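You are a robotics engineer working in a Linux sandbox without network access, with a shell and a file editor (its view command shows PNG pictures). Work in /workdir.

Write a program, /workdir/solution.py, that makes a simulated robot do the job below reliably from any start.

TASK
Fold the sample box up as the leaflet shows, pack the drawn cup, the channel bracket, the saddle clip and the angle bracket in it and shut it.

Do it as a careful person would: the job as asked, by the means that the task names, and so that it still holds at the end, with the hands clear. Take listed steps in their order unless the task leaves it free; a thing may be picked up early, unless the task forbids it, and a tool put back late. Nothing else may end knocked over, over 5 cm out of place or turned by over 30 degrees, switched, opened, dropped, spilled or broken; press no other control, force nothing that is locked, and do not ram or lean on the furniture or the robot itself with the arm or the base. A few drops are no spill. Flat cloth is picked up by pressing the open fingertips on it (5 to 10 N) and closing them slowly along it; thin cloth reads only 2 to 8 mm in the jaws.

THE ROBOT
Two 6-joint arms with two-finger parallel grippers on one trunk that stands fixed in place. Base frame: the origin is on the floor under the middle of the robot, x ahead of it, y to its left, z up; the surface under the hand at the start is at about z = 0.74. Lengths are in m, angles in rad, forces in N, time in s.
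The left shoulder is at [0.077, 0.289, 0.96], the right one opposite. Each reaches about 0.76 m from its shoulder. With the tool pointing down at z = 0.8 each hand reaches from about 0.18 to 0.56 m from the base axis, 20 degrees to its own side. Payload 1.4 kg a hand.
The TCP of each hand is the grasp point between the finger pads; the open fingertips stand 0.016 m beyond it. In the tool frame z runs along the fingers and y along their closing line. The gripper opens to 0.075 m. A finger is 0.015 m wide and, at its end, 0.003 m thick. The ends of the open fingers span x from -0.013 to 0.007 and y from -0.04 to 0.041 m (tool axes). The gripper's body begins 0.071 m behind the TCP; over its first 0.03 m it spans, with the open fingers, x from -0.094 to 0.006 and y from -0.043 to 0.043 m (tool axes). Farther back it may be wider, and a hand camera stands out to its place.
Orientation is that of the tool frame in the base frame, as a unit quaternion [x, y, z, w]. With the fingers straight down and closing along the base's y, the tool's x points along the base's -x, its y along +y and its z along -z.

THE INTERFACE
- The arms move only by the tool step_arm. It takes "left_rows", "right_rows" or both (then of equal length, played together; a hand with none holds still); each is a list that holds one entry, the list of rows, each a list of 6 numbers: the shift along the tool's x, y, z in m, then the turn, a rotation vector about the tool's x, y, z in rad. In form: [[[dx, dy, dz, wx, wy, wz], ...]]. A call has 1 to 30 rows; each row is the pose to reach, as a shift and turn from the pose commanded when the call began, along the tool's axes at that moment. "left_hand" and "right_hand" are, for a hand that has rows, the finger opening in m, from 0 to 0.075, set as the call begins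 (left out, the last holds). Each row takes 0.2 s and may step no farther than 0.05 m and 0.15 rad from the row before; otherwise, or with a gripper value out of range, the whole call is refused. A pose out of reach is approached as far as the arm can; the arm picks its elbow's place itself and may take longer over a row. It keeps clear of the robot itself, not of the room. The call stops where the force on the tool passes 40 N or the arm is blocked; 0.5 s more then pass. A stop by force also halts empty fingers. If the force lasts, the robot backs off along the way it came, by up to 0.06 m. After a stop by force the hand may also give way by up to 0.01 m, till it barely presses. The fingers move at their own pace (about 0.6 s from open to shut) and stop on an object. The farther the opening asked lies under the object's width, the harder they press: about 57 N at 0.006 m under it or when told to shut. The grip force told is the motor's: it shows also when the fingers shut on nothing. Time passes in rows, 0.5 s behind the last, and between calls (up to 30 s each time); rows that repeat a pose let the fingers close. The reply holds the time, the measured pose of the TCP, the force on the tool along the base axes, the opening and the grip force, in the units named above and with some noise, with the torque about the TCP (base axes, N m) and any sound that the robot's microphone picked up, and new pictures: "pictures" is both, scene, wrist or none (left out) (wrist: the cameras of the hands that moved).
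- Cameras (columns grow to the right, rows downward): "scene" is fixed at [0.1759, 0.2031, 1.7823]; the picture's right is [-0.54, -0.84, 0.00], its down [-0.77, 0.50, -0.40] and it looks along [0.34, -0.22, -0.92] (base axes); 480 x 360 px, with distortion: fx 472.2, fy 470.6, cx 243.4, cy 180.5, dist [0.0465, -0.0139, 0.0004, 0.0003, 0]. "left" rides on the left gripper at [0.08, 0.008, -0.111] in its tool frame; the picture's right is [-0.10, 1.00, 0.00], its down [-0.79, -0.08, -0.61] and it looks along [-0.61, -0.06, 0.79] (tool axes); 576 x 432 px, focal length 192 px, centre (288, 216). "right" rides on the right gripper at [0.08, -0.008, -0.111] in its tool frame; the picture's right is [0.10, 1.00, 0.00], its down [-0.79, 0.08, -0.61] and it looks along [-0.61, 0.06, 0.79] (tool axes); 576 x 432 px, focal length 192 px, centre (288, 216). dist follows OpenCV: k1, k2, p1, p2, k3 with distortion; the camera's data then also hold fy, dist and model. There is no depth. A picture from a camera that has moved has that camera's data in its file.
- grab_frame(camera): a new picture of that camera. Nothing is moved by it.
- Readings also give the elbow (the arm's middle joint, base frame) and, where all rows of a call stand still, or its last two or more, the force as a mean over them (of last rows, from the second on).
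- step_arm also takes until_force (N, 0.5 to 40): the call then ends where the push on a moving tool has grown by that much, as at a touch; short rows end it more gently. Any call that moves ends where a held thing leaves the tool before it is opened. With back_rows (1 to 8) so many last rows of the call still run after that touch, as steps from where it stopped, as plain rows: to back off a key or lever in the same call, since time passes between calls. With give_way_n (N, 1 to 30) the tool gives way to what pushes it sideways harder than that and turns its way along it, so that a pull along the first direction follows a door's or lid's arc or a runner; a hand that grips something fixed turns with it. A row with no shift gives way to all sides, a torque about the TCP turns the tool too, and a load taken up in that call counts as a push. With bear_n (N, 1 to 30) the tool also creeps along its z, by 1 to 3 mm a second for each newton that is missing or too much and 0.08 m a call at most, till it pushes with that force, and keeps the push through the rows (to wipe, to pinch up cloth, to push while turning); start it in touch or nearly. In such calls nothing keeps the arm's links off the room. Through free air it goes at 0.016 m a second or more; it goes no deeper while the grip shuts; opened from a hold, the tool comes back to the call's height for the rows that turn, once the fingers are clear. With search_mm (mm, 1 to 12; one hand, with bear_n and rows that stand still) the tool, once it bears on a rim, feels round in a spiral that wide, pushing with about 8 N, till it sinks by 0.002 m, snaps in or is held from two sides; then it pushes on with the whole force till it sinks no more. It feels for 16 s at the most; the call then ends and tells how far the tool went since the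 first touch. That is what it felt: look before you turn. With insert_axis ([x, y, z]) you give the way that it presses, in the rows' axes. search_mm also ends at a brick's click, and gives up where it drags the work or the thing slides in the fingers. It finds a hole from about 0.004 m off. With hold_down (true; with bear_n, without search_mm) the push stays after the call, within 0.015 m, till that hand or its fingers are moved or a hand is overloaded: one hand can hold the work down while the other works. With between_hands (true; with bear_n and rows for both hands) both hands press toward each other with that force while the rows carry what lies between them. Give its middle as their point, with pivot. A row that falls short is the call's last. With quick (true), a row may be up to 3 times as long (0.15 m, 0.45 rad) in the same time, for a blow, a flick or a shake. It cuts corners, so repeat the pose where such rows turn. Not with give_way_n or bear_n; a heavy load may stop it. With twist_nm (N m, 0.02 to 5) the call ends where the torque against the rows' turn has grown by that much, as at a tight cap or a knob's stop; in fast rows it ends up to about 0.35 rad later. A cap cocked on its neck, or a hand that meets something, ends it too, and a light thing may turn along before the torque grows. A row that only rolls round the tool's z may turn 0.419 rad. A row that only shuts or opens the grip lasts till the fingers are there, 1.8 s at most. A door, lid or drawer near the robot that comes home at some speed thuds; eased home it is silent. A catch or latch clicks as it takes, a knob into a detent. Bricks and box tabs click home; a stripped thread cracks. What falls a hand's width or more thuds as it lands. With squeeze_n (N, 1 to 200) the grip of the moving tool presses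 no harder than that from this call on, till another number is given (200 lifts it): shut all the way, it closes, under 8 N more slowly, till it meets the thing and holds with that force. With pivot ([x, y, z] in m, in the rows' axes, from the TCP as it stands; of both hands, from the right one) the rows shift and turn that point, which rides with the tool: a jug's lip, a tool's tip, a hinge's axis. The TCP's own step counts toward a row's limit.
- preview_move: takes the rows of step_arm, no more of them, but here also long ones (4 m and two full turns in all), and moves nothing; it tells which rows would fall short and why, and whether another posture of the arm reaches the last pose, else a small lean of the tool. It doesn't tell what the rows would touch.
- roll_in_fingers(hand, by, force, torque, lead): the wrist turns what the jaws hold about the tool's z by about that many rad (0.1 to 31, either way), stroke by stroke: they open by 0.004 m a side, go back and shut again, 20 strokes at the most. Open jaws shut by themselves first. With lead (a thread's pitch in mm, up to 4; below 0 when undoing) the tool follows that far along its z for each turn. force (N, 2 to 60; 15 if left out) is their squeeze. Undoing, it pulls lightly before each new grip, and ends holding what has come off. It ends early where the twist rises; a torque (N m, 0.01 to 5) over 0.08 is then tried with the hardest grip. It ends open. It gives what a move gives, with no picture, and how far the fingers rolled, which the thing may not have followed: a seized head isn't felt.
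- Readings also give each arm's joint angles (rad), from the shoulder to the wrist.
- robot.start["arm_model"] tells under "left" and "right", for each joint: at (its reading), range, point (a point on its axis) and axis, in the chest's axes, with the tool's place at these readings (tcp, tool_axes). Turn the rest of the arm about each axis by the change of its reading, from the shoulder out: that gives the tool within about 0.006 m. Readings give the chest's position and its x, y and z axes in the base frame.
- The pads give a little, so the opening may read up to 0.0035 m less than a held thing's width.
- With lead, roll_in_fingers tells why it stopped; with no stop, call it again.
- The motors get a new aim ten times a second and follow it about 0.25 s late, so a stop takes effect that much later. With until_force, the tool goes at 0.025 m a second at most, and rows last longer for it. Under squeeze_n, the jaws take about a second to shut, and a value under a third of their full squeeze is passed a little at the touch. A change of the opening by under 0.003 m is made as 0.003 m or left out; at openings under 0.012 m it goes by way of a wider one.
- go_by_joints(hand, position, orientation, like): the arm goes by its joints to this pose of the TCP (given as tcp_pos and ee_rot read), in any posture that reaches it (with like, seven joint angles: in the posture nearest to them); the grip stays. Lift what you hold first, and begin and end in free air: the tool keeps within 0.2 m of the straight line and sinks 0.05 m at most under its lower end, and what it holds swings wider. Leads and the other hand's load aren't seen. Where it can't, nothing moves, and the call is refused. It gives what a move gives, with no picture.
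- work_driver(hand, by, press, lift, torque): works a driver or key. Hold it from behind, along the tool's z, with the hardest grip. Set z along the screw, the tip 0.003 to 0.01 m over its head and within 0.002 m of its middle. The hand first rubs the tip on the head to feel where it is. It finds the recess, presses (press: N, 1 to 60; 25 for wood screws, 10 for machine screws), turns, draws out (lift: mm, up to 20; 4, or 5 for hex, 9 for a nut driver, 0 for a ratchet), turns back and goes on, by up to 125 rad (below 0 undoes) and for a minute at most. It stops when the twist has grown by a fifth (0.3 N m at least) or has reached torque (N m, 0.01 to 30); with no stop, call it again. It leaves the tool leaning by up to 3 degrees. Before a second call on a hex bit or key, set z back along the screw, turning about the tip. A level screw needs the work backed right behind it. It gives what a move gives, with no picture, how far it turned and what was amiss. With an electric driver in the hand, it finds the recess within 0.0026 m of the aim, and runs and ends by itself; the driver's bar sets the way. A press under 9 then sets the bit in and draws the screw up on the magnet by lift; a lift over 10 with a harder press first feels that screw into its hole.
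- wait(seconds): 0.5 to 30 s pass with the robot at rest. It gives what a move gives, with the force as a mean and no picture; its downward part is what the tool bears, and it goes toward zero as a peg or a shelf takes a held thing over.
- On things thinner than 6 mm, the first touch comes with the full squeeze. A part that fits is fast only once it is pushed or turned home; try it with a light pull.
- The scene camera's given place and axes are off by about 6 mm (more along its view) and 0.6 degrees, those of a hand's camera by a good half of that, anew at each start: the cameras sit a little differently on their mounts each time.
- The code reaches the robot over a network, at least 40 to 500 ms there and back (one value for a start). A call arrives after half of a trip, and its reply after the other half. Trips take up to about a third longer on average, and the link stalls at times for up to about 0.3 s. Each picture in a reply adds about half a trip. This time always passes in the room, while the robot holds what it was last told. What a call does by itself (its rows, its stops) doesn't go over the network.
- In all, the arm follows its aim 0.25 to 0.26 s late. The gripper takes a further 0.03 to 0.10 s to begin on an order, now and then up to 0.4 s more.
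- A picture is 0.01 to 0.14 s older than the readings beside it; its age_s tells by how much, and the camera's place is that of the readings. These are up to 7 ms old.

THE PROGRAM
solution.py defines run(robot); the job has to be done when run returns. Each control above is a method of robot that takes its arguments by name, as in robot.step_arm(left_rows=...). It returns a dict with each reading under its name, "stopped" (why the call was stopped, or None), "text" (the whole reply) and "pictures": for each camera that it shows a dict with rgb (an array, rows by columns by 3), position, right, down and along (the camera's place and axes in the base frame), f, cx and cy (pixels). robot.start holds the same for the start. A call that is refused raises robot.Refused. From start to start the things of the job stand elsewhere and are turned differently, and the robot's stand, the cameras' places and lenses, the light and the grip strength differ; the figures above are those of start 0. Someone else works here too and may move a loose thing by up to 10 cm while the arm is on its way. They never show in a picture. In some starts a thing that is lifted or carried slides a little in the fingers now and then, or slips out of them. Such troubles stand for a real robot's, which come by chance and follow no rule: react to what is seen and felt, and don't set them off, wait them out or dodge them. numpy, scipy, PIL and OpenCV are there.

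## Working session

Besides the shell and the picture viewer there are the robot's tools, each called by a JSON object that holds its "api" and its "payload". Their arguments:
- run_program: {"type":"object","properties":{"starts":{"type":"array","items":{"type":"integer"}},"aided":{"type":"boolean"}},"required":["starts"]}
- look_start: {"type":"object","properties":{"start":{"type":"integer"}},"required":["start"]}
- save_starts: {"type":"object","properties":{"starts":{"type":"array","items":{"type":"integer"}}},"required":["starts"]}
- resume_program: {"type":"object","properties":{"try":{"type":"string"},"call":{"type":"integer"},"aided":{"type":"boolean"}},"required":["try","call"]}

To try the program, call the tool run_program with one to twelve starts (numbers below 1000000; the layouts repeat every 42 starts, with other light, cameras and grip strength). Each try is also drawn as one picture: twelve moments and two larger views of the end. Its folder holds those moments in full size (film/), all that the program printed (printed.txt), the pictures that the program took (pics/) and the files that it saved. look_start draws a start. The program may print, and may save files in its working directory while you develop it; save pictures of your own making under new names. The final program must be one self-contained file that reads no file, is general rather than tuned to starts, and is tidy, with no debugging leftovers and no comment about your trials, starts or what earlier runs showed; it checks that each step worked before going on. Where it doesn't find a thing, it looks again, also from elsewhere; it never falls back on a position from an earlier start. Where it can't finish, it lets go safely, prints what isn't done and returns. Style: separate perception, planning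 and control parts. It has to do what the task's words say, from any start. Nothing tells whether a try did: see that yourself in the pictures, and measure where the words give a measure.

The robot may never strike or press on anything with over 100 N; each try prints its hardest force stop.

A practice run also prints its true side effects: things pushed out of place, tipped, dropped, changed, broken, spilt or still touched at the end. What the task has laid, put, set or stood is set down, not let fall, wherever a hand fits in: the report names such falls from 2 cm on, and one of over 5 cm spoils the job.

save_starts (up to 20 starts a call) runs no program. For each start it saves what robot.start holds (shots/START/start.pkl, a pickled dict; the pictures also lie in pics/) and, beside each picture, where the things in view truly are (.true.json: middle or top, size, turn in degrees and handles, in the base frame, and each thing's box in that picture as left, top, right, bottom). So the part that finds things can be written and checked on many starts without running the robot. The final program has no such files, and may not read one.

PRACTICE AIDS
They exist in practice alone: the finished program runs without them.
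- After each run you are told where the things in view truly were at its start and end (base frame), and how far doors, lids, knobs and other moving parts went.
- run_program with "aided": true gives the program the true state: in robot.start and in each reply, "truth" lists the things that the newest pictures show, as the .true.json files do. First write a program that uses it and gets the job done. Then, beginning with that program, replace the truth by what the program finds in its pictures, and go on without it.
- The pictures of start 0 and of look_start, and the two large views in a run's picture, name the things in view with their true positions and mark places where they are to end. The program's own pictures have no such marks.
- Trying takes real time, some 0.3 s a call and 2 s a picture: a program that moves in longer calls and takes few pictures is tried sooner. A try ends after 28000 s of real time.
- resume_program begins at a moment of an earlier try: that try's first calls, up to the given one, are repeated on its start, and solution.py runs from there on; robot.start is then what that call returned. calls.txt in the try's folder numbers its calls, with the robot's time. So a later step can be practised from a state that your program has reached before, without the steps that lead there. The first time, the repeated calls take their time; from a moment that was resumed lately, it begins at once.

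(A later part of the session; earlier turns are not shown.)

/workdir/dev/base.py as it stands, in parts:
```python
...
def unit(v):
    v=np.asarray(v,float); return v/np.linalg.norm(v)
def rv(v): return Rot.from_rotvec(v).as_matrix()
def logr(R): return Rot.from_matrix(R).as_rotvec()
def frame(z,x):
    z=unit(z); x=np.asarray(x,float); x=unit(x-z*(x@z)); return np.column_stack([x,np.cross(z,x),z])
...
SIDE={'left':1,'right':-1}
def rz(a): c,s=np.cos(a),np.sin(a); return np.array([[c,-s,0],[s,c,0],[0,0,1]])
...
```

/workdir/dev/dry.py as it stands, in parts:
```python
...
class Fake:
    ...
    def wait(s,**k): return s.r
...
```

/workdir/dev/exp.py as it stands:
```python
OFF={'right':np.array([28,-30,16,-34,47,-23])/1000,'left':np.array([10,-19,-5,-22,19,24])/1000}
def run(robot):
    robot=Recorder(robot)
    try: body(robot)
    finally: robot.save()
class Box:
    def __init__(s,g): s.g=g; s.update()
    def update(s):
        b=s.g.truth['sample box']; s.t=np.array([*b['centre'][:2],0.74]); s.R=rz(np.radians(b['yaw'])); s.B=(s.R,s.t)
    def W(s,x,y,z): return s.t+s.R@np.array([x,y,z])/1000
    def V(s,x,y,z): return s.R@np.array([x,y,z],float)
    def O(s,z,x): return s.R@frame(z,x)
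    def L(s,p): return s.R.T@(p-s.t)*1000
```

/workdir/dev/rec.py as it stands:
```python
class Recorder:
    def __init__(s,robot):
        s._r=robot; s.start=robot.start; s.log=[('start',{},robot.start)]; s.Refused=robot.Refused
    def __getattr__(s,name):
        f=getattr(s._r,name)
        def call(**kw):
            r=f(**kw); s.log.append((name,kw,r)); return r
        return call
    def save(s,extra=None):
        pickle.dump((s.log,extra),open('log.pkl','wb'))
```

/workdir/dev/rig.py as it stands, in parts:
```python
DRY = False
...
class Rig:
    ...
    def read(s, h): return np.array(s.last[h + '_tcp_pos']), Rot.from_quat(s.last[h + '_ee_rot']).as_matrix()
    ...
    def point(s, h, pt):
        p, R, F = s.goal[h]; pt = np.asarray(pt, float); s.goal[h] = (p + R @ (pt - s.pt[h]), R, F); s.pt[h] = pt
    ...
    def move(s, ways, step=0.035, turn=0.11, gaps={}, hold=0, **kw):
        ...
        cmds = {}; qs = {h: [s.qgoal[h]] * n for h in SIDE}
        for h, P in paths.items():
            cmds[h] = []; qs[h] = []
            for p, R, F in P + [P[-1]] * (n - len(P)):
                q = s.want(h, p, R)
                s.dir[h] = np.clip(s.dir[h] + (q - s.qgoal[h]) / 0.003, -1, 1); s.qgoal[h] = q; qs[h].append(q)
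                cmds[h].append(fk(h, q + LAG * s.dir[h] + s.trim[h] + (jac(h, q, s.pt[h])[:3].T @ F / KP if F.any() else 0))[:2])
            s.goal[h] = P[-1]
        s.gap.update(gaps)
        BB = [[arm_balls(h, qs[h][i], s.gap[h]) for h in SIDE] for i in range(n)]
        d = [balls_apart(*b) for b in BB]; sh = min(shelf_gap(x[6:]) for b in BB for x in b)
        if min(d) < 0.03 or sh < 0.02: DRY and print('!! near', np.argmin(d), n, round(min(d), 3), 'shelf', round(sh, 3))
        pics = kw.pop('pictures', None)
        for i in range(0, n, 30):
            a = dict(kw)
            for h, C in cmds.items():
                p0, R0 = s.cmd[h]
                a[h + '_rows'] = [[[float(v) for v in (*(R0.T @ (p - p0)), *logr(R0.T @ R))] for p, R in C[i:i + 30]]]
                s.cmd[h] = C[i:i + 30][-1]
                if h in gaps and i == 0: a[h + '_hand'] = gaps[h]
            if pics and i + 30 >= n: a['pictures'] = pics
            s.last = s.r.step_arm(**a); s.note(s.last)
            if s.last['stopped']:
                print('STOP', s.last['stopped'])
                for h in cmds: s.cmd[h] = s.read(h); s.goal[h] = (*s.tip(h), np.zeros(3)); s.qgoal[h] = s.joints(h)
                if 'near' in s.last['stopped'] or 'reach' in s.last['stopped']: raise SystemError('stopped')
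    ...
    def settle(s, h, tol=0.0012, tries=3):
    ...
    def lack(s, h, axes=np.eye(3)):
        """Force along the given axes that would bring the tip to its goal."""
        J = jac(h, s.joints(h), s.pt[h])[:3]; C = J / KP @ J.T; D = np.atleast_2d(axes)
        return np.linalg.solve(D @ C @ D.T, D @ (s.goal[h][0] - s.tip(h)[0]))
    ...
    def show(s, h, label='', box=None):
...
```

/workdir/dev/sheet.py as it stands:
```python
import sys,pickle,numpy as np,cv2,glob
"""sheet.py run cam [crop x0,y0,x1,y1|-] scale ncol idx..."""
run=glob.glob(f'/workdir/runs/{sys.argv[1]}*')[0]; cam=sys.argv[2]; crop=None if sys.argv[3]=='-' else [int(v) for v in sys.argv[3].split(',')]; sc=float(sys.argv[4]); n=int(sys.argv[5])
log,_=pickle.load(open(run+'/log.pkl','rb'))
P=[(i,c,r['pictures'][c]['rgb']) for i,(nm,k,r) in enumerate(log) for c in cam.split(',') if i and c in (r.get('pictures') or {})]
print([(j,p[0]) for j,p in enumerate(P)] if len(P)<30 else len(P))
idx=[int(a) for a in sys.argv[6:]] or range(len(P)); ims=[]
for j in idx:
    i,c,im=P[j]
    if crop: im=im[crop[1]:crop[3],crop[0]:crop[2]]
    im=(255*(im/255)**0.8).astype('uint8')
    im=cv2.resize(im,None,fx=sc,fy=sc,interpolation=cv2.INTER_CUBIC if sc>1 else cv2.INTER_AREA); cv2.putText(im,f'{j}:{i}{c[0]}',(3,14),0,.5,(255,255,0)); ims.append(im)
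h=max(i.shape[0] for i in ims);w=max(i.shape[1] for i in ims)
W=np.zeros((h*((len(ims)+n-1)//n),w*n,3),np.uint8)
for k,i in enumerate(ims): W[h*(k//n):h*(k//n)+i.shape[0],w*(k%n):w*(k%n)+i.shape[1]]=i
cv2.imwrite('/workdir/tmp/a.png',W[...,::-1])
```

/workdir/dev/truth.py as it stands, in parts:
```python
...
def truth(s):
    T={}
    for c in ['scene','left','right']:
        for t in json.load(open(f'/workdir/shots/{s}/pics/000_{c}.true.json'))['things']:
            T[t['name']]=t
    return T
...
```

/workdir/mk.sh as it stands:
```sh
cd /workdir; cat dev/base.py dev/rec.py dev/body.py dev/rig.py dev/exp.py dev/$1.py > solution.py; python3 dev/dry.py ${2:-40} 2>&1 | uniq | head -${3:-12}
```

```bash
cd /workdir; cat > dev/ops.py <<'E'
UP=np.array([0,0,1.]); rad=np.radians
class Crease:
    def __init__(s,b,org,e,a,L,lean=0):
        s.b=b; s.org=np.array([*org,1.5]); s.e0=np.array([*e,0.]); s.a0=np.array([*a,0.]); s.L=L; s.lean=rad(lean)
    @property
    def e(s): return s.b.V(*s.e0)
    def dir(s,th): return s.e*np.cos(rad(th))+UP*np.sin(rad(th))
    def at(s,r,th=0,z=0): return s.b.W(*s.org)+(s.dir(th)*r+UP*z)/1000
    def R(s,tilt):
        a=s.b.V(*s.a0); return frame(-s.dir(90+tilt)*np.cos(s.lean)-a*np.sin(s.lean),a)
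    def finger(s,gap,outer): return np.array([0.004*min(1,s.lean/0.15),np.sign(s.R(0)[:,1]@s.e)*(1 if outer else -1)*gap/2,0.016])
def hinge(g,n): return g.truth['sample box '+n]['now']
def stroke(g,h,c,a1,inner=-16,press=24,squeeze=16):
    gap=min(0.075,(c.L-inner+7)/1000); N=-UP*press; a0=-2
    g.point(h,c.finger(gap,False))
    g.move({h:[(c.at(inner,0,25),c.R(a0))]},gaps={h:gap})
    g.move({h:[(c.at(inner,0,5),c.R(a0))]},step=0.008);g.settle(h)
    P=c.at(inner,0,1.5)
    g.move({h:[(P,c.R(a0)),(P,c.R(a0),N)]},step=0.008,hold=1)
    g.move({h:[(P,c.R(a0),N)]},gaps={h:0.02},squeeze_n=squeeze,hold=4)
    g.pt[h]=c.finger(g.last[h+'_finger_gap'],False)
    g.move({h:[(P,c.R(a1),N)]},turn=0.05,pictures='wrist');g.show(h,f'a{a1}',c.b.B)
    g.move({h:[(P,c.R(a1)),(c.at(inner,0,8),c.R(a1))]},gaps={h:gap},hold=1,pictures='wrist');g.show(h,f'open',c.b.B); c.b.update()
def hold(g,h,P,R,N=22):
    g.point(h,[-0.004,0,0.016])
    g.move({h:[(P+UP*0.07,R)]},gaps={h:0.0},squeeze_n=200)
    g.move({h:[(P+UP*0.012,R)]})
    g.move({h:[(P,R),(P,R,-UP*N)]},step=0.008,hold=1)
def unhold(g,h,up=0.07):
    P,R,_=g.goal[h]; g.move({h:[(P,R),(P+UP*up,R)]})
def push_over(g,h,c,th0,top=178,tilt=0,dwell=2,show=True):
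    gap=0.07; R=c.R(tilt); g.point(h,c.finger(gap,True))
    g.move({h:[(c.at(c.L+6,0,15+c.L*np.sin(rad(th0))),R)]},gaps={h:gap},squeeze_n=200)
    z0=2.5; hh=min(14,c.L*np.sin(rad(th0))-z0-1.5)
    def tip(th): return (c.at(c.L,th,-hh) if th<90 else c.at(c.L-max(hh,10),th))+c.dir(th-90)*0.0015
    g.move({h:[(tip(th0)+c.e*0.006,R)]},step=0.01);g.settle(h)
    t=0;n=0
    ths=[th0,*range(int(th0)+10,top-8,12),top]
    for i,th in enumerate(ths):
        if th<60: n=np.interp(th,[30,60],[8,4])
        if th>=60: hh=max(hh,10)
        if i: t=t+(1.5 if i<2 else 0.7 if i<4 else 0.1)
        g.move({h:[(tip(th),R,c.dir(th+90)*t-c.dir(th)*n)]},step=0.006,pictures='wrist' if show and i%2 else None)
        if show and i%2: g.show(h,f'th{th:.0f} t{t:.1f} n{n:.1f}',c.b.B)
        if th<55: t+=0.8*g.lack(h,c.dir(th+90))[0]*(i>0)
        else: d=0.8*g.lack(h,[c.dir(th+90),-c.dir(th)]); t+=d[0]; n+=d[1]
        t=np.clip(t,0,14); n=np.clip(n,-8,10)
    g.move({h:[(tip(top),R,-UP*16)]},hold=5*dwell,pictures='wrist');g.show(h,'flat',c.b.B)
    g.move({h:[(tip(th)+c.dir(th-90)*0.006,R) for th in range(top,65,-12)]},step=0.012)
    g.move({h:[(g.goal[h][0]+UP*0.04,R)]},pictures='wrist');g.show(h,'released',c.b.B); c.b.update()
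def drag(g,b,t1,y1):
    RO={'left':frame([0.1,-0.3,-1],[-1,0,0]),'right':frame([0.1,0.3,-1],[-1,0,0])}
    at={'left':np.array([0,0.2,0.003]),'right':np.array([0,-0.05,0.003])}
    g.move({h:[(b.t+b.R@at[h]+[0,0,.04],RO[h])] for h in SIDE},gaps={h:0.0 for h in SIDE})
    g.move({h:[(b.t+b.R@at[h],RO[h]),(b.t+b.R@at[h],RO[h],[0,0,-4])] for h in SIDE},step=0.01,hold=1)
    P0={h:b.t+b.R@at[h] for h in SIDE}; d={h:t1+rz(y1)@at[h]-P0[h] for h in SIDE}
    g.move({h:[(P0[h],RO[h],unit(d[h])*2-UP*4),(P0[h]+d[h]*1.3,RO[h],unit(d[h])*2-UP*4),(P0[h]+d[h]*1.3,RO[h]),(P0[h]+d[h]*1.3+UP*0.08,RO[h])] for h in SIDE},step=0.02,pictures='wrist');g.show('left','dragged')
    if DRY: g.truth['sample box']['centre']=t1; g.truth['sample box']['yaw']=y1
    b.update()
E
cat > dev/e6.py <<'E'
def body(robot):
    g=Rig(robot,OFF); b=Box(g); W,V,O=b.W,b.V,b.O
    drag(g,b,np.array([0.385,-0.05,0.74]),0)
    c=Crease(b,(86.6,-45),(1,0),(0,-1),51,lean=10)
    stroke(g,'right',c,15);stroke(g,'right',c,26)
    g.move({'right':[(c.at(0,0,50),c.R(0))]})
    hold(g,'left',W(0,35,3),O([0.1,-0.8,-1],[-1,0,0]))
    push_over(g,'right',c,max(10,hinge(g,'right side')))
    g.last=robot.wait(seconds=20)
    unhold(g,'left');g.move({'right':[g.goal['right']]},pictures='wrist');g.show('right','later',b.B)
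E
sed -i 's#dev/exp.py dev/\$1#dev/exp.py dev/ops.py dev/$1#' mk.sh; sh mk.sh e6
```

```text
dragged Traceback (most recent call last):
  File "/workdir/dev/dry.py", line 23, in <module>
    os.chdir('tmp'); run(F)
                     ~~~^^^
  File "<string>", line 203, in run
  File "<string>", line 276, in body
  File "<string>", line 234, in stroke
  File "<string>", line 166, in move
  File "<string>", line 75, in call
  File "/workdir/dev/dry.py", line 14, in step_arm
    assert np.linalg.norm(rows[:,:3]-prev[:,:3],axis=1).max()<=0.05
           ^^^^^^^^^^^^^^^^^^^^^^^^^^^^^^^^^^^^^^^^^^^^^^^^^^^^^^^^
```

```bash
cd /workdir; python3 - <<'E'
s=open('dev/rig.py').read()
s=s.replace("        s.gap.update(gaps)\n","""        s.gap.update(gaps)
        fine = {h: [] for h in cmds}; prev = dict(s.cmd)
        for i in range(n):
            k = max(int(max(np.linalg.norm(C[i][0] - prev[h][0]) / 0.048, np.linalg.norm(logr(prev[h][1].T @ C[i][1])) / 0.14)) + 1 for h, C in cmds.items())
            if k > 2: print('!! jump', k, i)
            for h, C in cmds.items():
                (p0, R0), (p, R) = prev[h], C[i]; prev[h] = C[i]
                fine[h] += [(p0 + (p - p0) * j / k, R0 @ rv(logr(R0.T @ R) * j / k)) for j in range(1, k + 1)]
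        cmds = fine
""").replace("        for i in range(0, n, 30):","        n = len(next(iter(cmds.values())))\n        for i in range(0, n, 30):")
open('dev/rig.py','w').write(s)
E
sh mk.sh e6
```

```text
dragged a15 open a26 open !! near 4 5 0.023 shelf 0.097
!! near 0 2 0.026 shelf 0.098
!! near 2 3 0.025 shelf 0.098
!! near 0 1 0.025 shelf 0.098
!! near 0 3 0.025 shelf 0.098
!! near 0 2 0.026 shelf 0.098
th20 t1.5 n8.0 !! near 0 2 0.028 shelf 0.098
th44 t0.7 n6.1 th68 t0.1 n1.0 th92 t0.1 n1.2 th116 t0.1 n1.4 th140 t0.6 n1.5 !! near 1 2 0.028 shelf 0.098
!! near 1 2 0.025 shelf 0.098
th164 t1.0 n1.0 !! near 1 2 0.021 shelf 0.098
!! near 0 16 0.021 shelf 0.098
flat !! near 0 15 0.021 shelf 0.098
```

```bash
cd /workdir; sed -i 's/(86.6,-45)/(86.6,-55)/; s/W(0,35,3),O(\[0.1,-0.8,-1\]/W(0,35,3),O([0.2,-1.1,-1]/' dev/e6.py; sh mk.sh e6
```

```text
dragged a15 open a26 open th20 t1.5 n8.0 th44 t0.7 n6.1 th68 t0.1 n1.0 th92 t0.1 n1.2 th116 t0.1 n1.4 th140 t0.7 n1.5 th164 t0.9 n0.9 flat released later 
```

{"api": "run_program", "payload": {"starts": [40], "aided": true}}

```text
start 40: the program ran to its end; ended at 102 s after 43 calls; force stops 0; side effects: none; picture: runs/022_start40/film.png
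truly, at the start (base frame, m): sample box middle [0.407, -0.031, 0.741], turned -6.0 degrees; drawn cup middle [0.383, -0.358, 0.749], turned 87.0 degrees; sample box inside top [0.407, -0.029, 0.743], turned -6.0 degrees; channel bracket middle [0.32, -0.323, 0.749], turned 113.0 degrees; saddle clip middle [0.374, 0.359, 0.749], turned -81.0 degrees; angle bracket middle [0.492, 0.403, 0.749], turned 139.0 degrees; sample box left front ear middle [0.284, -0.126, 0.741], turned to -0.0 degrees (shut 90.0, open 0.0); sample box front wall middle [0.395, -0.137, 0.741], turned to -0.0 degrees (shut 90.0, open 0.0); sample box left side middle [0.295, -0.019, 0.741], turned to 0.0 degrees (shut 90.0, open 0.0); sample box wall top middle [0.392, -0.166, 0.741], turned to -0.0 degrees (shut 90.0, open 0.0); sample box inner wall middle [0.389, -0.194, 0.741], turned to -0.0 degrees (shut 90.0, open 0.0); sample box left back ear middle [0.307, 0.087, 0.741], turned to 0.0 degrees (shut 90.0, open 0.0); sample box left lid wing middle [0.328, 0.191, 0.741], turned to 0.0 degrees (shut 90.0, open 0.0); sample box right front ear middle [0.507, -0.149, 0.741], turned to -0.0 degrees (shut 90.0, open 0.0); sample box back wall middle [0.418, 0.076, 0.741], turned to -0.0 degrees (shut 90.0, open 0.0); sample box right side middle [0.518, -0.042, 0.741], turned to 0.0 degrees (shut 90.0, open 0.0)
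truly, at the end (base frame, m): sample box middle [0.381, -0.045, 0.742], turned -3.0 degrees; drawn cup middle [0.383, -0.358, 0.749], turned 87.0 degrees; sample box inside top [0.381, -0.043, 0.743], turned -3.0 degrees; channel bracket middle [0.32, -0.323, 0.749], turned 113.0 degrees; saddle clip middle [0.374, 0.359, 0.749], turned -81.0 degrees; angle bracket middle [0.492, 0.403, 0.749], turned 139.0 degrees; sample box right front ear middle [0.475, -0.154, 0.767], turned to -24.8 degrees (shut 90.0, open 0.0); sample box right side middle [0.468, -0.049, 0.767], turned to 89.8 degrees (shut 90.0, open 0.0); sample box back wall middle [0.386, 0.063, 0.742], turned to -0.2 degrees (shut 90.0, open 0.0); sample box right back ear middle [0.488, 0.052, 0.767], turned to -33.7 degrees (shut 90.0, open 0.0); sample box front wall middle [0.376, -0.152, 0.742], turned to -0.2 degrees (shut 90.0, open 0.0); sample box left side middle [0.269, -0.039, 0.742], turned to -0.1 degrees (shut 90.0, open 0.0); sample box left back ear middle [0.274, 0.067, 0.742], turned to -0.0 degrees (shut 90.0, open 0.0); sample box wall top middle [0.375, -0.181, 0.741], turned to 0.1 degrees (shut 90.0, open 0.0); sample box inner wall middle [0.373, -0.209, 0.742], turned to 0.1 degrees (shut 90.0, open 0.0); sample box lid middle [0.391, 0.164, 0.741], turned to 0.2 degrees (shut 90.0, open 0.0)
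truly, parts that move: sample box left front ear turns from 90 (shut) to 0 (open) degrees: -0 at the start, -0 to -0 on the way, 0 at the end; sample box front wall turns from 90 (shut) to 0 (open) degrees: -0 at the start, -0.2 to 0.3 on the way, -0.2 at the end; sample box left side turns from 90 (shut) to 0 (open) degrees: 0 at the start, -0.1 to 0.1 on the way, -0.1 at the end; sample box wall top turns from 90 (shut) to 0 (open) degrees: -0 at the start, -0 to 0.1 on the way, 0.1 at the end; sample box inner wall turns from 90 (shut) to 0 (open) degrees: -0 at the start, -0 to 0.1 on the way, 0.1 at the end; sample box left back ear turns from 90 (shut) to 0 (open) degrees: 0 at the start, 0 to 0.1 on the way, -0 at the end; sample box left lid wing turns from 90 (shut) to 0 (open) degrees: 0 at the start, 0 to 0.2 on the way, 0.2 at the end; sample box right front ear turns from 90 (shut) to 0 (open) degrees: -0 at the start, -47.9 to 0.1 on the way, -24.8 at the end
dragged l t7 tip 373,146,822 err 1,1,-1 gap 0.0 44  (0.389, -0.045, 0.742, -3.0, 0)
a15 r t24 tip 71,-58,-3 err 0,-3,-6 gap 51.8 7 {'Rside': 22} (0.389, -0.045, 0.741, -3.0, 0)
open r t26 tip 69,-61,6 err -2,-6,-4 gap 74.2 0 {'Rside': 5} (0.387, -0.045, 0.742, -4.0, 0)
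a26 r t41 tip 68,-59,-6 err -3,-4,-9 gap 46.8 11 {'Rside': 33} (0.383, -0.044, 0.741, -4.0, 0)
open r t44 tip 70,-59,6 err -0,-4,-4 gap 73.8 0 {'Rside': 14} (0.382, -0.044, 0.741, -4.0, 0)
th24 t1.5 n8.0 r t56 tip 126,-60,7 err -8,-5,-5 gap 70.6 4 {'Rside': 22} (0.382, -0.044, 0.741, -5.0, 0)
th48 t3.6 n5.6 r t59 tip 116,-60,24 err -6,-5,-6 gap 70.2 3 {'Rside': 44} 
th72 t4.9 n4.2 r t61 tip 98,-61,36 err -5,-6,-3 gap 70.2 2 {'Rside': 69} 
th96 t4.5 n1.7 r t63 tip 78,-61,34 err -6,-6,-9 gap 70.2 2 {'Rside': 94} 
th120 t4.3 n-3.2 r t65 tip 69,-61,34 err 1,-6,-4 gap 70.2 3 {'Rside': 107, 'Rbackear': -11} (0.381, -0.044, 0.741, -5.0, 0)
th144 t4.5 n-5.3 r t67 tip 60,-61,32 err 5,-6,5 gap 70.6 4 {'Rside': 120, 'Rbackear': -35} 
th168 t7.3 n-3.5 r t69 tip 49,-62,21 err 2,-7,9 gap 69.8 1 {'Rfrontear': -18, 'Rside': 144, 'Rbackear': -58} 
flat r t73 tip 55,-61,12 err 9,-6,8 gap 69.8 0 {'Rfrontear': -48, 'Rside': 152, 'Rbackear': -61} 
released r t78 tip 111,-55,77 err -0,-0,1 gap 69.8 0 {'Rfrontear': -48, 'Rside': 151, 'Rbackear': -61} 
later r t102 tip 114,-53,79 err 1,0,2 gap 69.8 0 {'Rfrontear': -25, 'Rside': 90, 'Rbackear': -34} (0.381, -0.045, 0.742, -3.0, 0)
```

```bash
cd /workdir; python3 dev/sheet.py 022 right - 0.8 3 8 9 10 11 12 14; cp tmp/a.png tmp/b.png; ls runs/022_start40/film
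```

```text
[(0, 3), (1, 8), (2, 9), (3, 14), (4, 15), (5, 24), (6, 26), (7, 28), (8, 30), (9, 32), (10, 34), (11, 36), (12, 38), (13, 40), (14, 43)]
00_0s.png
01_7s.png
02_21s.png
03_26s.png
04_32s.png
05_38s.png
06_51s.png
07_57s.png
08_62s.png
09_67s.png
10_99s.png
11_102s.png
```

View /workdir/tmp/a.png

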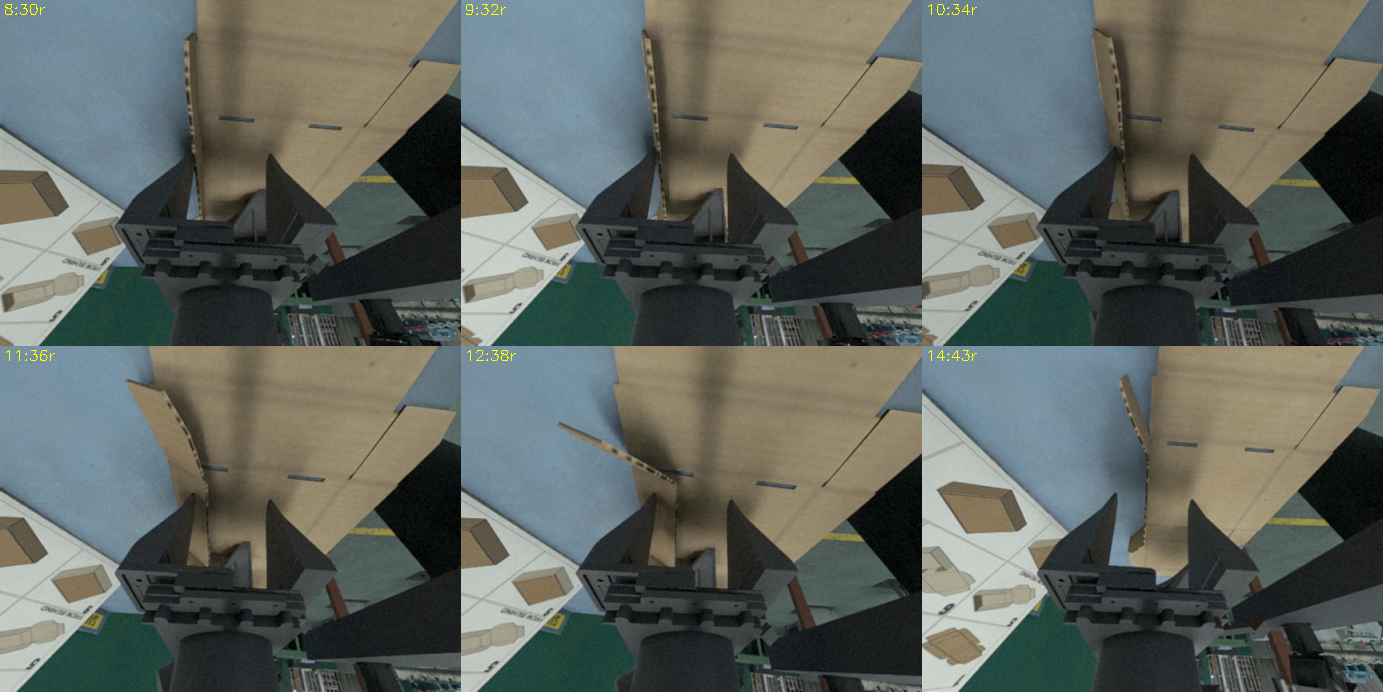

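View /workdir/runs/022_start40/film.png

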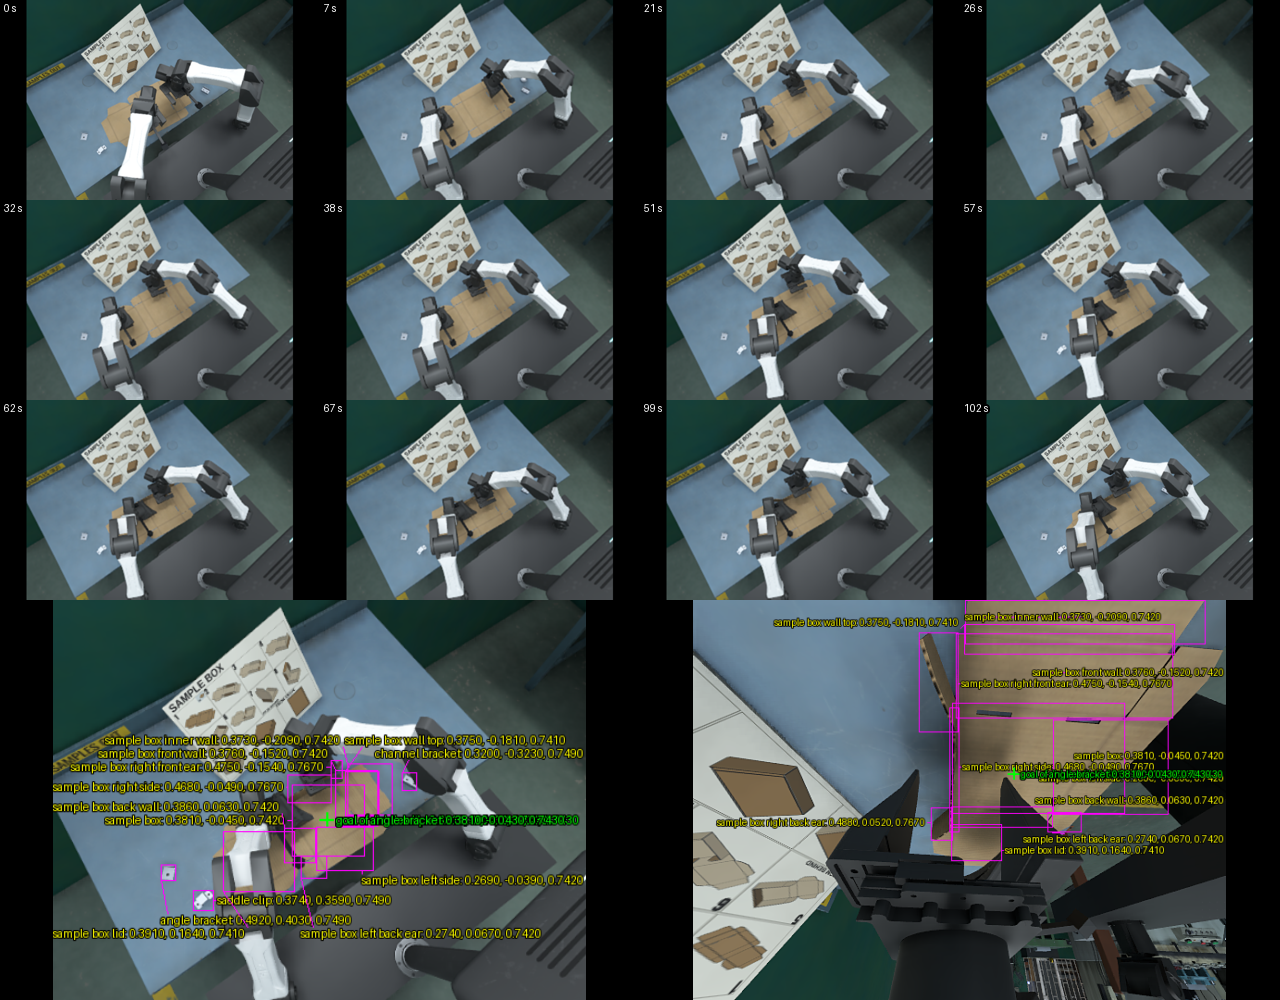

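```bash
cd /workdir; cat >> dev/ops.py <<'E'
def crease(g,h,c,th0,top,dwell,tilt=0,r=40,t=5.5):
    R=c.R(tilt); g.point(h,c.finger(g.gap[h],True))
    tip=lambda th:(c.at(c.L,th,r-c.L) if th<90 else c.at(r,th))+c.dir(th-90)*0.0015
    g.move({h:[(tip(th0)+c.e*0.012+UP*0.03,R),(tip(th0)+c.e*0.012,R)]},step=0.015)
    n=0; ths=np.linspace(th0,top,6)
    g.move({h:[(tip(th),R,c.dir(th+90)*t*min(1,(th-th0)/35)) for th in ths]},step=0.008)
    for i in range(3):
        d=0.9*g.lack(h,[c.dir(top+90),-c.dir(top)]); t+=d[0]; n+=d[1]
        g.move({h:[(tip(top),R,c.dir(top+90)*t-c.dir(top)*n)]})
    if dwell: g.last=g.r.wait(seconds=dwell)
    g.move({h:[g.goal[h]]},pictures='wrist');g.show(h,f'held {top} {dwell}s t{t:.1f} n{n:.1f}',c.b.B)
    g.move({h:[(tip(th)+c.dir(th-90)*0.006,R) for th in range(top,50,-12)]},step=0.012)
    g.move({h:[(c.at(10,0,70),R)]},pictures='wrist');g.show(h,'released',c.b.B); c.b.update()
E
python3 - <<'E'
s=open('dev/ops.py').read()
s=s.replace("""    g.move({h:[(tip(top),R,-UP*16)]},hold=5*dwell,pictures='wrist');g.show(h,'flat',c.b.B)
    g.move({h:[(tip(th)+c.dir(th-90)*0.006,R) for th in range(top,65,-12)]},step=0.012)
    g.move({h:[(g.goal[h][0]+UP*0.04,R)]},""","""    g.move({h:[g.goal[h]]},hold=5*dwell,pictures='wrist');g.show(h,'top',c.b.B)
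    g.move({h:[(tip(th)+c.dir(th-90)*0.006,R) for th in range(top,35,-12)]},step=0.012)
    g.move({h:[(c.at(35,0,70),R),(c.at(10,0,70),R)]},""")
open('dev/ops.py','w').write(s)
E
cat > dev/e6.py <<'E'
def body(robot):
    g=Rig(robot,OFF); b=Box(g); W,V,O=b.W,b.V,b.O
    drag(g,b,np.array([0.385,-0.05,0.74]),0)
    c=Crease(b,(86.6,-55),(1,0),(0,-1),51,lean=10)
    stroke(g,'right',c,15);stroke(g,'right',c,26)
    g.move({'right':[(c.at(0,0,50),c.R(0))]})
    hold(g,'left',W(-20,30,3),O([0.55,-1.0,-1],[-1,0,0]))
    push_over(g,'right',c,max(10,hinge(g,'right side')),top=110,dwell=0,show=False)
    for top,dw in [(110,0),(110,10),(110,30),(125,0),(125,0),(125,30),(137,0),(137,30)]:
        crease(g,'right',c,max(45,hinge(g,'right side')),top,dw)
    g.last=robot.wait(seconds=30)
    unhold(g,'left');g.move({'right':[g.goal['right']]},pictures='wrist');g.show('right','later',b.B)
E
sh mk.sh e6
```

```text
dragged a15 open a26 open top released held 110 0s t0.1 n1.5 released held 110 10s t0.1 n1.5 released held 110 30s t0.1 n1.5 released held 125 0s t0.5 n1.4 released held 125 0s t0.5 n1.4 released held 125 30s t0.5 n1.4 released held 137 0s t0.8 n1.3 released held 137 30s t0.8 n1.3 released later 
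```

{"api": "run_program", "payload": {"starts": [40], "aided": true}}

```text
start 40: the program ran to its end; ended at 289 s after 110 calls; force stops 0; side effects: none; picture: runs/023_start40/film.png
truly, at the start (base frame, m): sample box middle [0.407, -0.031, 0.741], turned -6.0 degrees; drawn cup middle [0.383, -0.358, 0.749], turned 87.0 degrees; sample box inside top [0.407, -0.029, 0.743], turned -6.0 degrees; channel bracket middle [0.32, -0.323, 0.749], turned 113.0 degrees; saddle clip middle [0.374, 0.359, 0.749], turned -81.0 degrees; angle bracket middle [0.492, 0.403, 0.749], turned 139.0 degrees; sample box left front ear middle [0.284, -0.126, 0.741], turned to -0.0 degrees (shut 90.0, open 0.0); sample box front wall middle [0.395, -0.137, 0.741], turned to -0.0 degrees (shut 90.0, open 0.0); sample box left side middle [0.295, -0.019, 0.741], turned to 0.0 degrees (shut 90.0, open 0.0); sample box wall top middle [0.392, -0.166, 0.741], turned to -0.0 degrees (shut 90.0, open 0.0); sample box inner wall middle [0.389, -0.194, 0.741], turned to -0.0 degrees (shut 90.0, open 0.0); sample box left back ear middle [0.307, 0.087, 0.741], turned to 0.0 degrees (shut 90.0, open 0.0); sample box left lid wing middle [0.328, 0.191, 0.741], turned to 0.0 degrees (shut 90.0, open 0.0); sample box right front ear middle [0.507, -0.149, 0.741], turned to -0.0 degrees (shut 90.0, open 0.0); sample box back wall middle [0.418, 0.076, 0.741], turned to -0.0 degrees (shut 90.0, open 0.0); sample box right side middle [0.518, -0.042, 0.741], turned to 0.0 degrees (shut 90.0, open 0.0)
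truly, at the end (base frame, m): sample box middle [0.371, -0.04, 0.741], turned -5.0 degrees; drawn cup middle [0.383, -0.358, 0.749], turned 87.0 degrees; sample box inside top [0.372, -0.039, 0.743], turned -5.0 degrees; channel bracket middle [0.32, -0.323, 0.749], turned 113.0 degrees; saddle clip middle [0.374, 0.359, 0.749], turned -81.0 degrees; angle bracket middle [0.492, 0.403, 0.749], turned 139.0 degrees; sample box right front ear middle [0.452, -0.156, 0.767], turned to -1.0 degrees (shut 90.0, open 0.0); sample box right side middle [0.462, -0.049, 0.767], turned to 80.3 degrees (shut 90.0, open 0.0); sample box back wall middle [0.381, 0.066, 0.742], turned to 0.1 degrees (shut 90.0, open 0.0); sample box front wall middle [0.361, -0.147, 0.742], turned to 0.6 degrees (shut 90.0, open 0.0); sample box left side middle [0.26, -0.03, 0.742], turned to 0.1 degrees (shut 90.0, open 0.0); sample box wall top middle [0.359, -0.176, 0.742], turned to -0.1 degrees (shut 90.0, open 0.0); sample box left back ear middle [0.27, 0.076, 0.742], turned to 0.2 degrees (shut 90.0, open 0.0); sample box right back ear middle [0.472, 0.057, 0.767], turned to -1.0 degrees (shut 90.0, open 0.0); sample box inner wall middle [0.356, -0.204, 0.742], turned to -0.1 degrees (shut 90.0, open 0.0); sample box left front ear middle [0.25, -0.137, 0.742], turned to 0.6 degrees (shut 90.0, open 0.0)
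truly, parts that move: sample box left front ear turns from 90 (shut) to 0 (open) degrees: -0 at the start, -0 to 0.6 on the way, 0.6 at the end; sample box front wall turns from 90 (shut) to 0 (open) degrees: -0 at the start, -0 to 0.6 on the way, 0.6 at the end; sample box left side turns from 90 (shut) to 0 (open) degrees: 0 at the start, 0 to 0.2 on the way, 0.1 at the end; sample box wall top turns from 90 (shut) to 0 (open) degrees: -0 at the start, -0.1 to -0 on the way, -0.1 at the end; sample box inner wall turns from 90 (shut) to 0 (open) degrees: -0 at the start, -0.1 to -0 on the way, -0.1 at the end; sample box left back ear turns from 90 (shut) to 0 (open) degrees: 0 at the start, 0 to 0.2 on the way, 0.2 at the end; sample box left lid wing turns from 90 (shut) to 0 (open) degrees: 0 at the start, 0 to 0.2 on the way, 0.2 at the end; sample box right front ear turns from 90 (shut) to 0 (open) degrees: -0 at the start, -3.6 to 0.2 on the way, -1 at the end
dragged l t7 tip 373,146,822 err 1,1,-1 gap 0.0 44  (0.389, -0.045, 0.742, -3.0, 0)
a15 r t24 tip 71,-58,-2 err 1,-3,-5 gap 53.3 8 {'Rside': 22} (0.389, -0.045, 0.741, -3.0, 0)
open r t26 tip 69,-60,5 err -2,-5,-4 gap 73.4 0 {'Rside': 5} (0.388, -0.044, 0.741, -4.0, 0)
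a26 r t43 tip 67,-60,-5 err -4,-5,-8 gap 50.0 3 {'Rside': 35} (0.386, -0.044, 0.741, -4.0, 0)
open r t46 tip 70,-60,7 err -1,-5,-3 gap 73.8 0 {'Rside': 14} (0.38, -0.042, 0.741, -5.0, 0)
top r t68 tip 73,-58,36 err -1,-3,-5 gap 70.2 2 {'Rside': 104} (0.38, -0.043, 0.741, -6.0, 0)
released r t72 tip 95,-54,70 err -1,1,-2 gap 69.8 0 {'Rside': 53} 
held 110 0s t1.8 n-1.5 r t80 tip 69,-58,37 err -6,-3,-2 gap 69.8 1 {'Rside': 113} (0.38, -0.044, 0.741, -6.0, 0)
released r t82 tip 97,-53,70 err -0,2,-1 gap 69.8 0 {'Rside': 64} 
held 110 10s t1.3 n-1.5 r t100 tip 70,-57,39 err -4,-2,-0 gap 69.8 1 {'Rside': 110} 
released r t103 tip 97,-56,71 err -0,-1,-1 gap 69.8 0 {'Rside': 68} 
held 110 30s t1.1 n-1.5 r t140 tip 73,-57,41 err -2,-2,1 gap 69.8 1 {'Rside': 106} 
released r t143 tip 97,-54,70 err 1,1,-1 gap 69.8 0 {'Rside': 70} 
held 125 0s t1.5 n-1.5 r t150 tip 59,-58,34 err -5,-3,-1 gap 69.8 1 {'Rfrontear': -1, 'Rside': 126, 'Rbackear': -1} 
released r t153 tip 96,-53,71 err -1,2,-1 gap 69.8 0 {'Rside': 76, 'Rfrontear': -1, 'Rbackear': -1} 
held 125 0s t1.6 n-1.1 r t160 tip 59,-58,32 err -6,-3,-3 gap 69.8 1 {'Rfrontear': -1, 'Rside': 129, 'Rbackear': -1} 
released r t163 tip 97,-54,71 err -0,1,-1 gap 69.8 0 {'Rside': 78, 'Rfrontear': -1, 'Rbackear': -1} 
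held 125 30s t1.7 n-1.2 r t200 tip 60,-57,35 err -5,-2,-0 gap 69.8 2 {'Rfrontear': -1, 'Rside': 126, 'Rbackear': -1} (0.38, -0.045, 0.741, -6.0, 0)
released r t203 tip 95,-56,69 err -1,-1,-2 gap 69.8 0 {'Rfrontear': -1, 'Rside': 79, 'Rbackear': -1} 
held 137 0s t3.9 n0.6 r t211 tip 54,-61,28 err -5,-6,-2 gap 69.8 1 {'Rfrontear': -4, 'Rside': 136, 'Rbackear': -4} 
released r t214 tip 96,-54,70 err -1,1,-1 gap 69.8 0 {'Rfrontear': -1, 'Rside': 80, 'Rbackear': -1} 
held 137 30s t4.1 n1.0 r t252 tip 54,-60,29 err -4,-5,-1 gap 69.8 1 {'Rfrontear': -3, 'Rside': 136, 'Rbackear': -3} (0.379, -0.045, 0.741, -6.0, 0)
released r t255 tip 97,-56,72 err 0,-1,0 gap 69.8 0 {'Rfrontear': -1, 'Rside': 81, 'Rbackear': -1} 
later r t289 tip 96,-56,72 err -2,-1,0 gap 69.8 0 {'Rfrontear': -1, 'Rside': 80, 'Rbackear': -1} (0.371, -0.04, 0.741, -5.0, 0)
```

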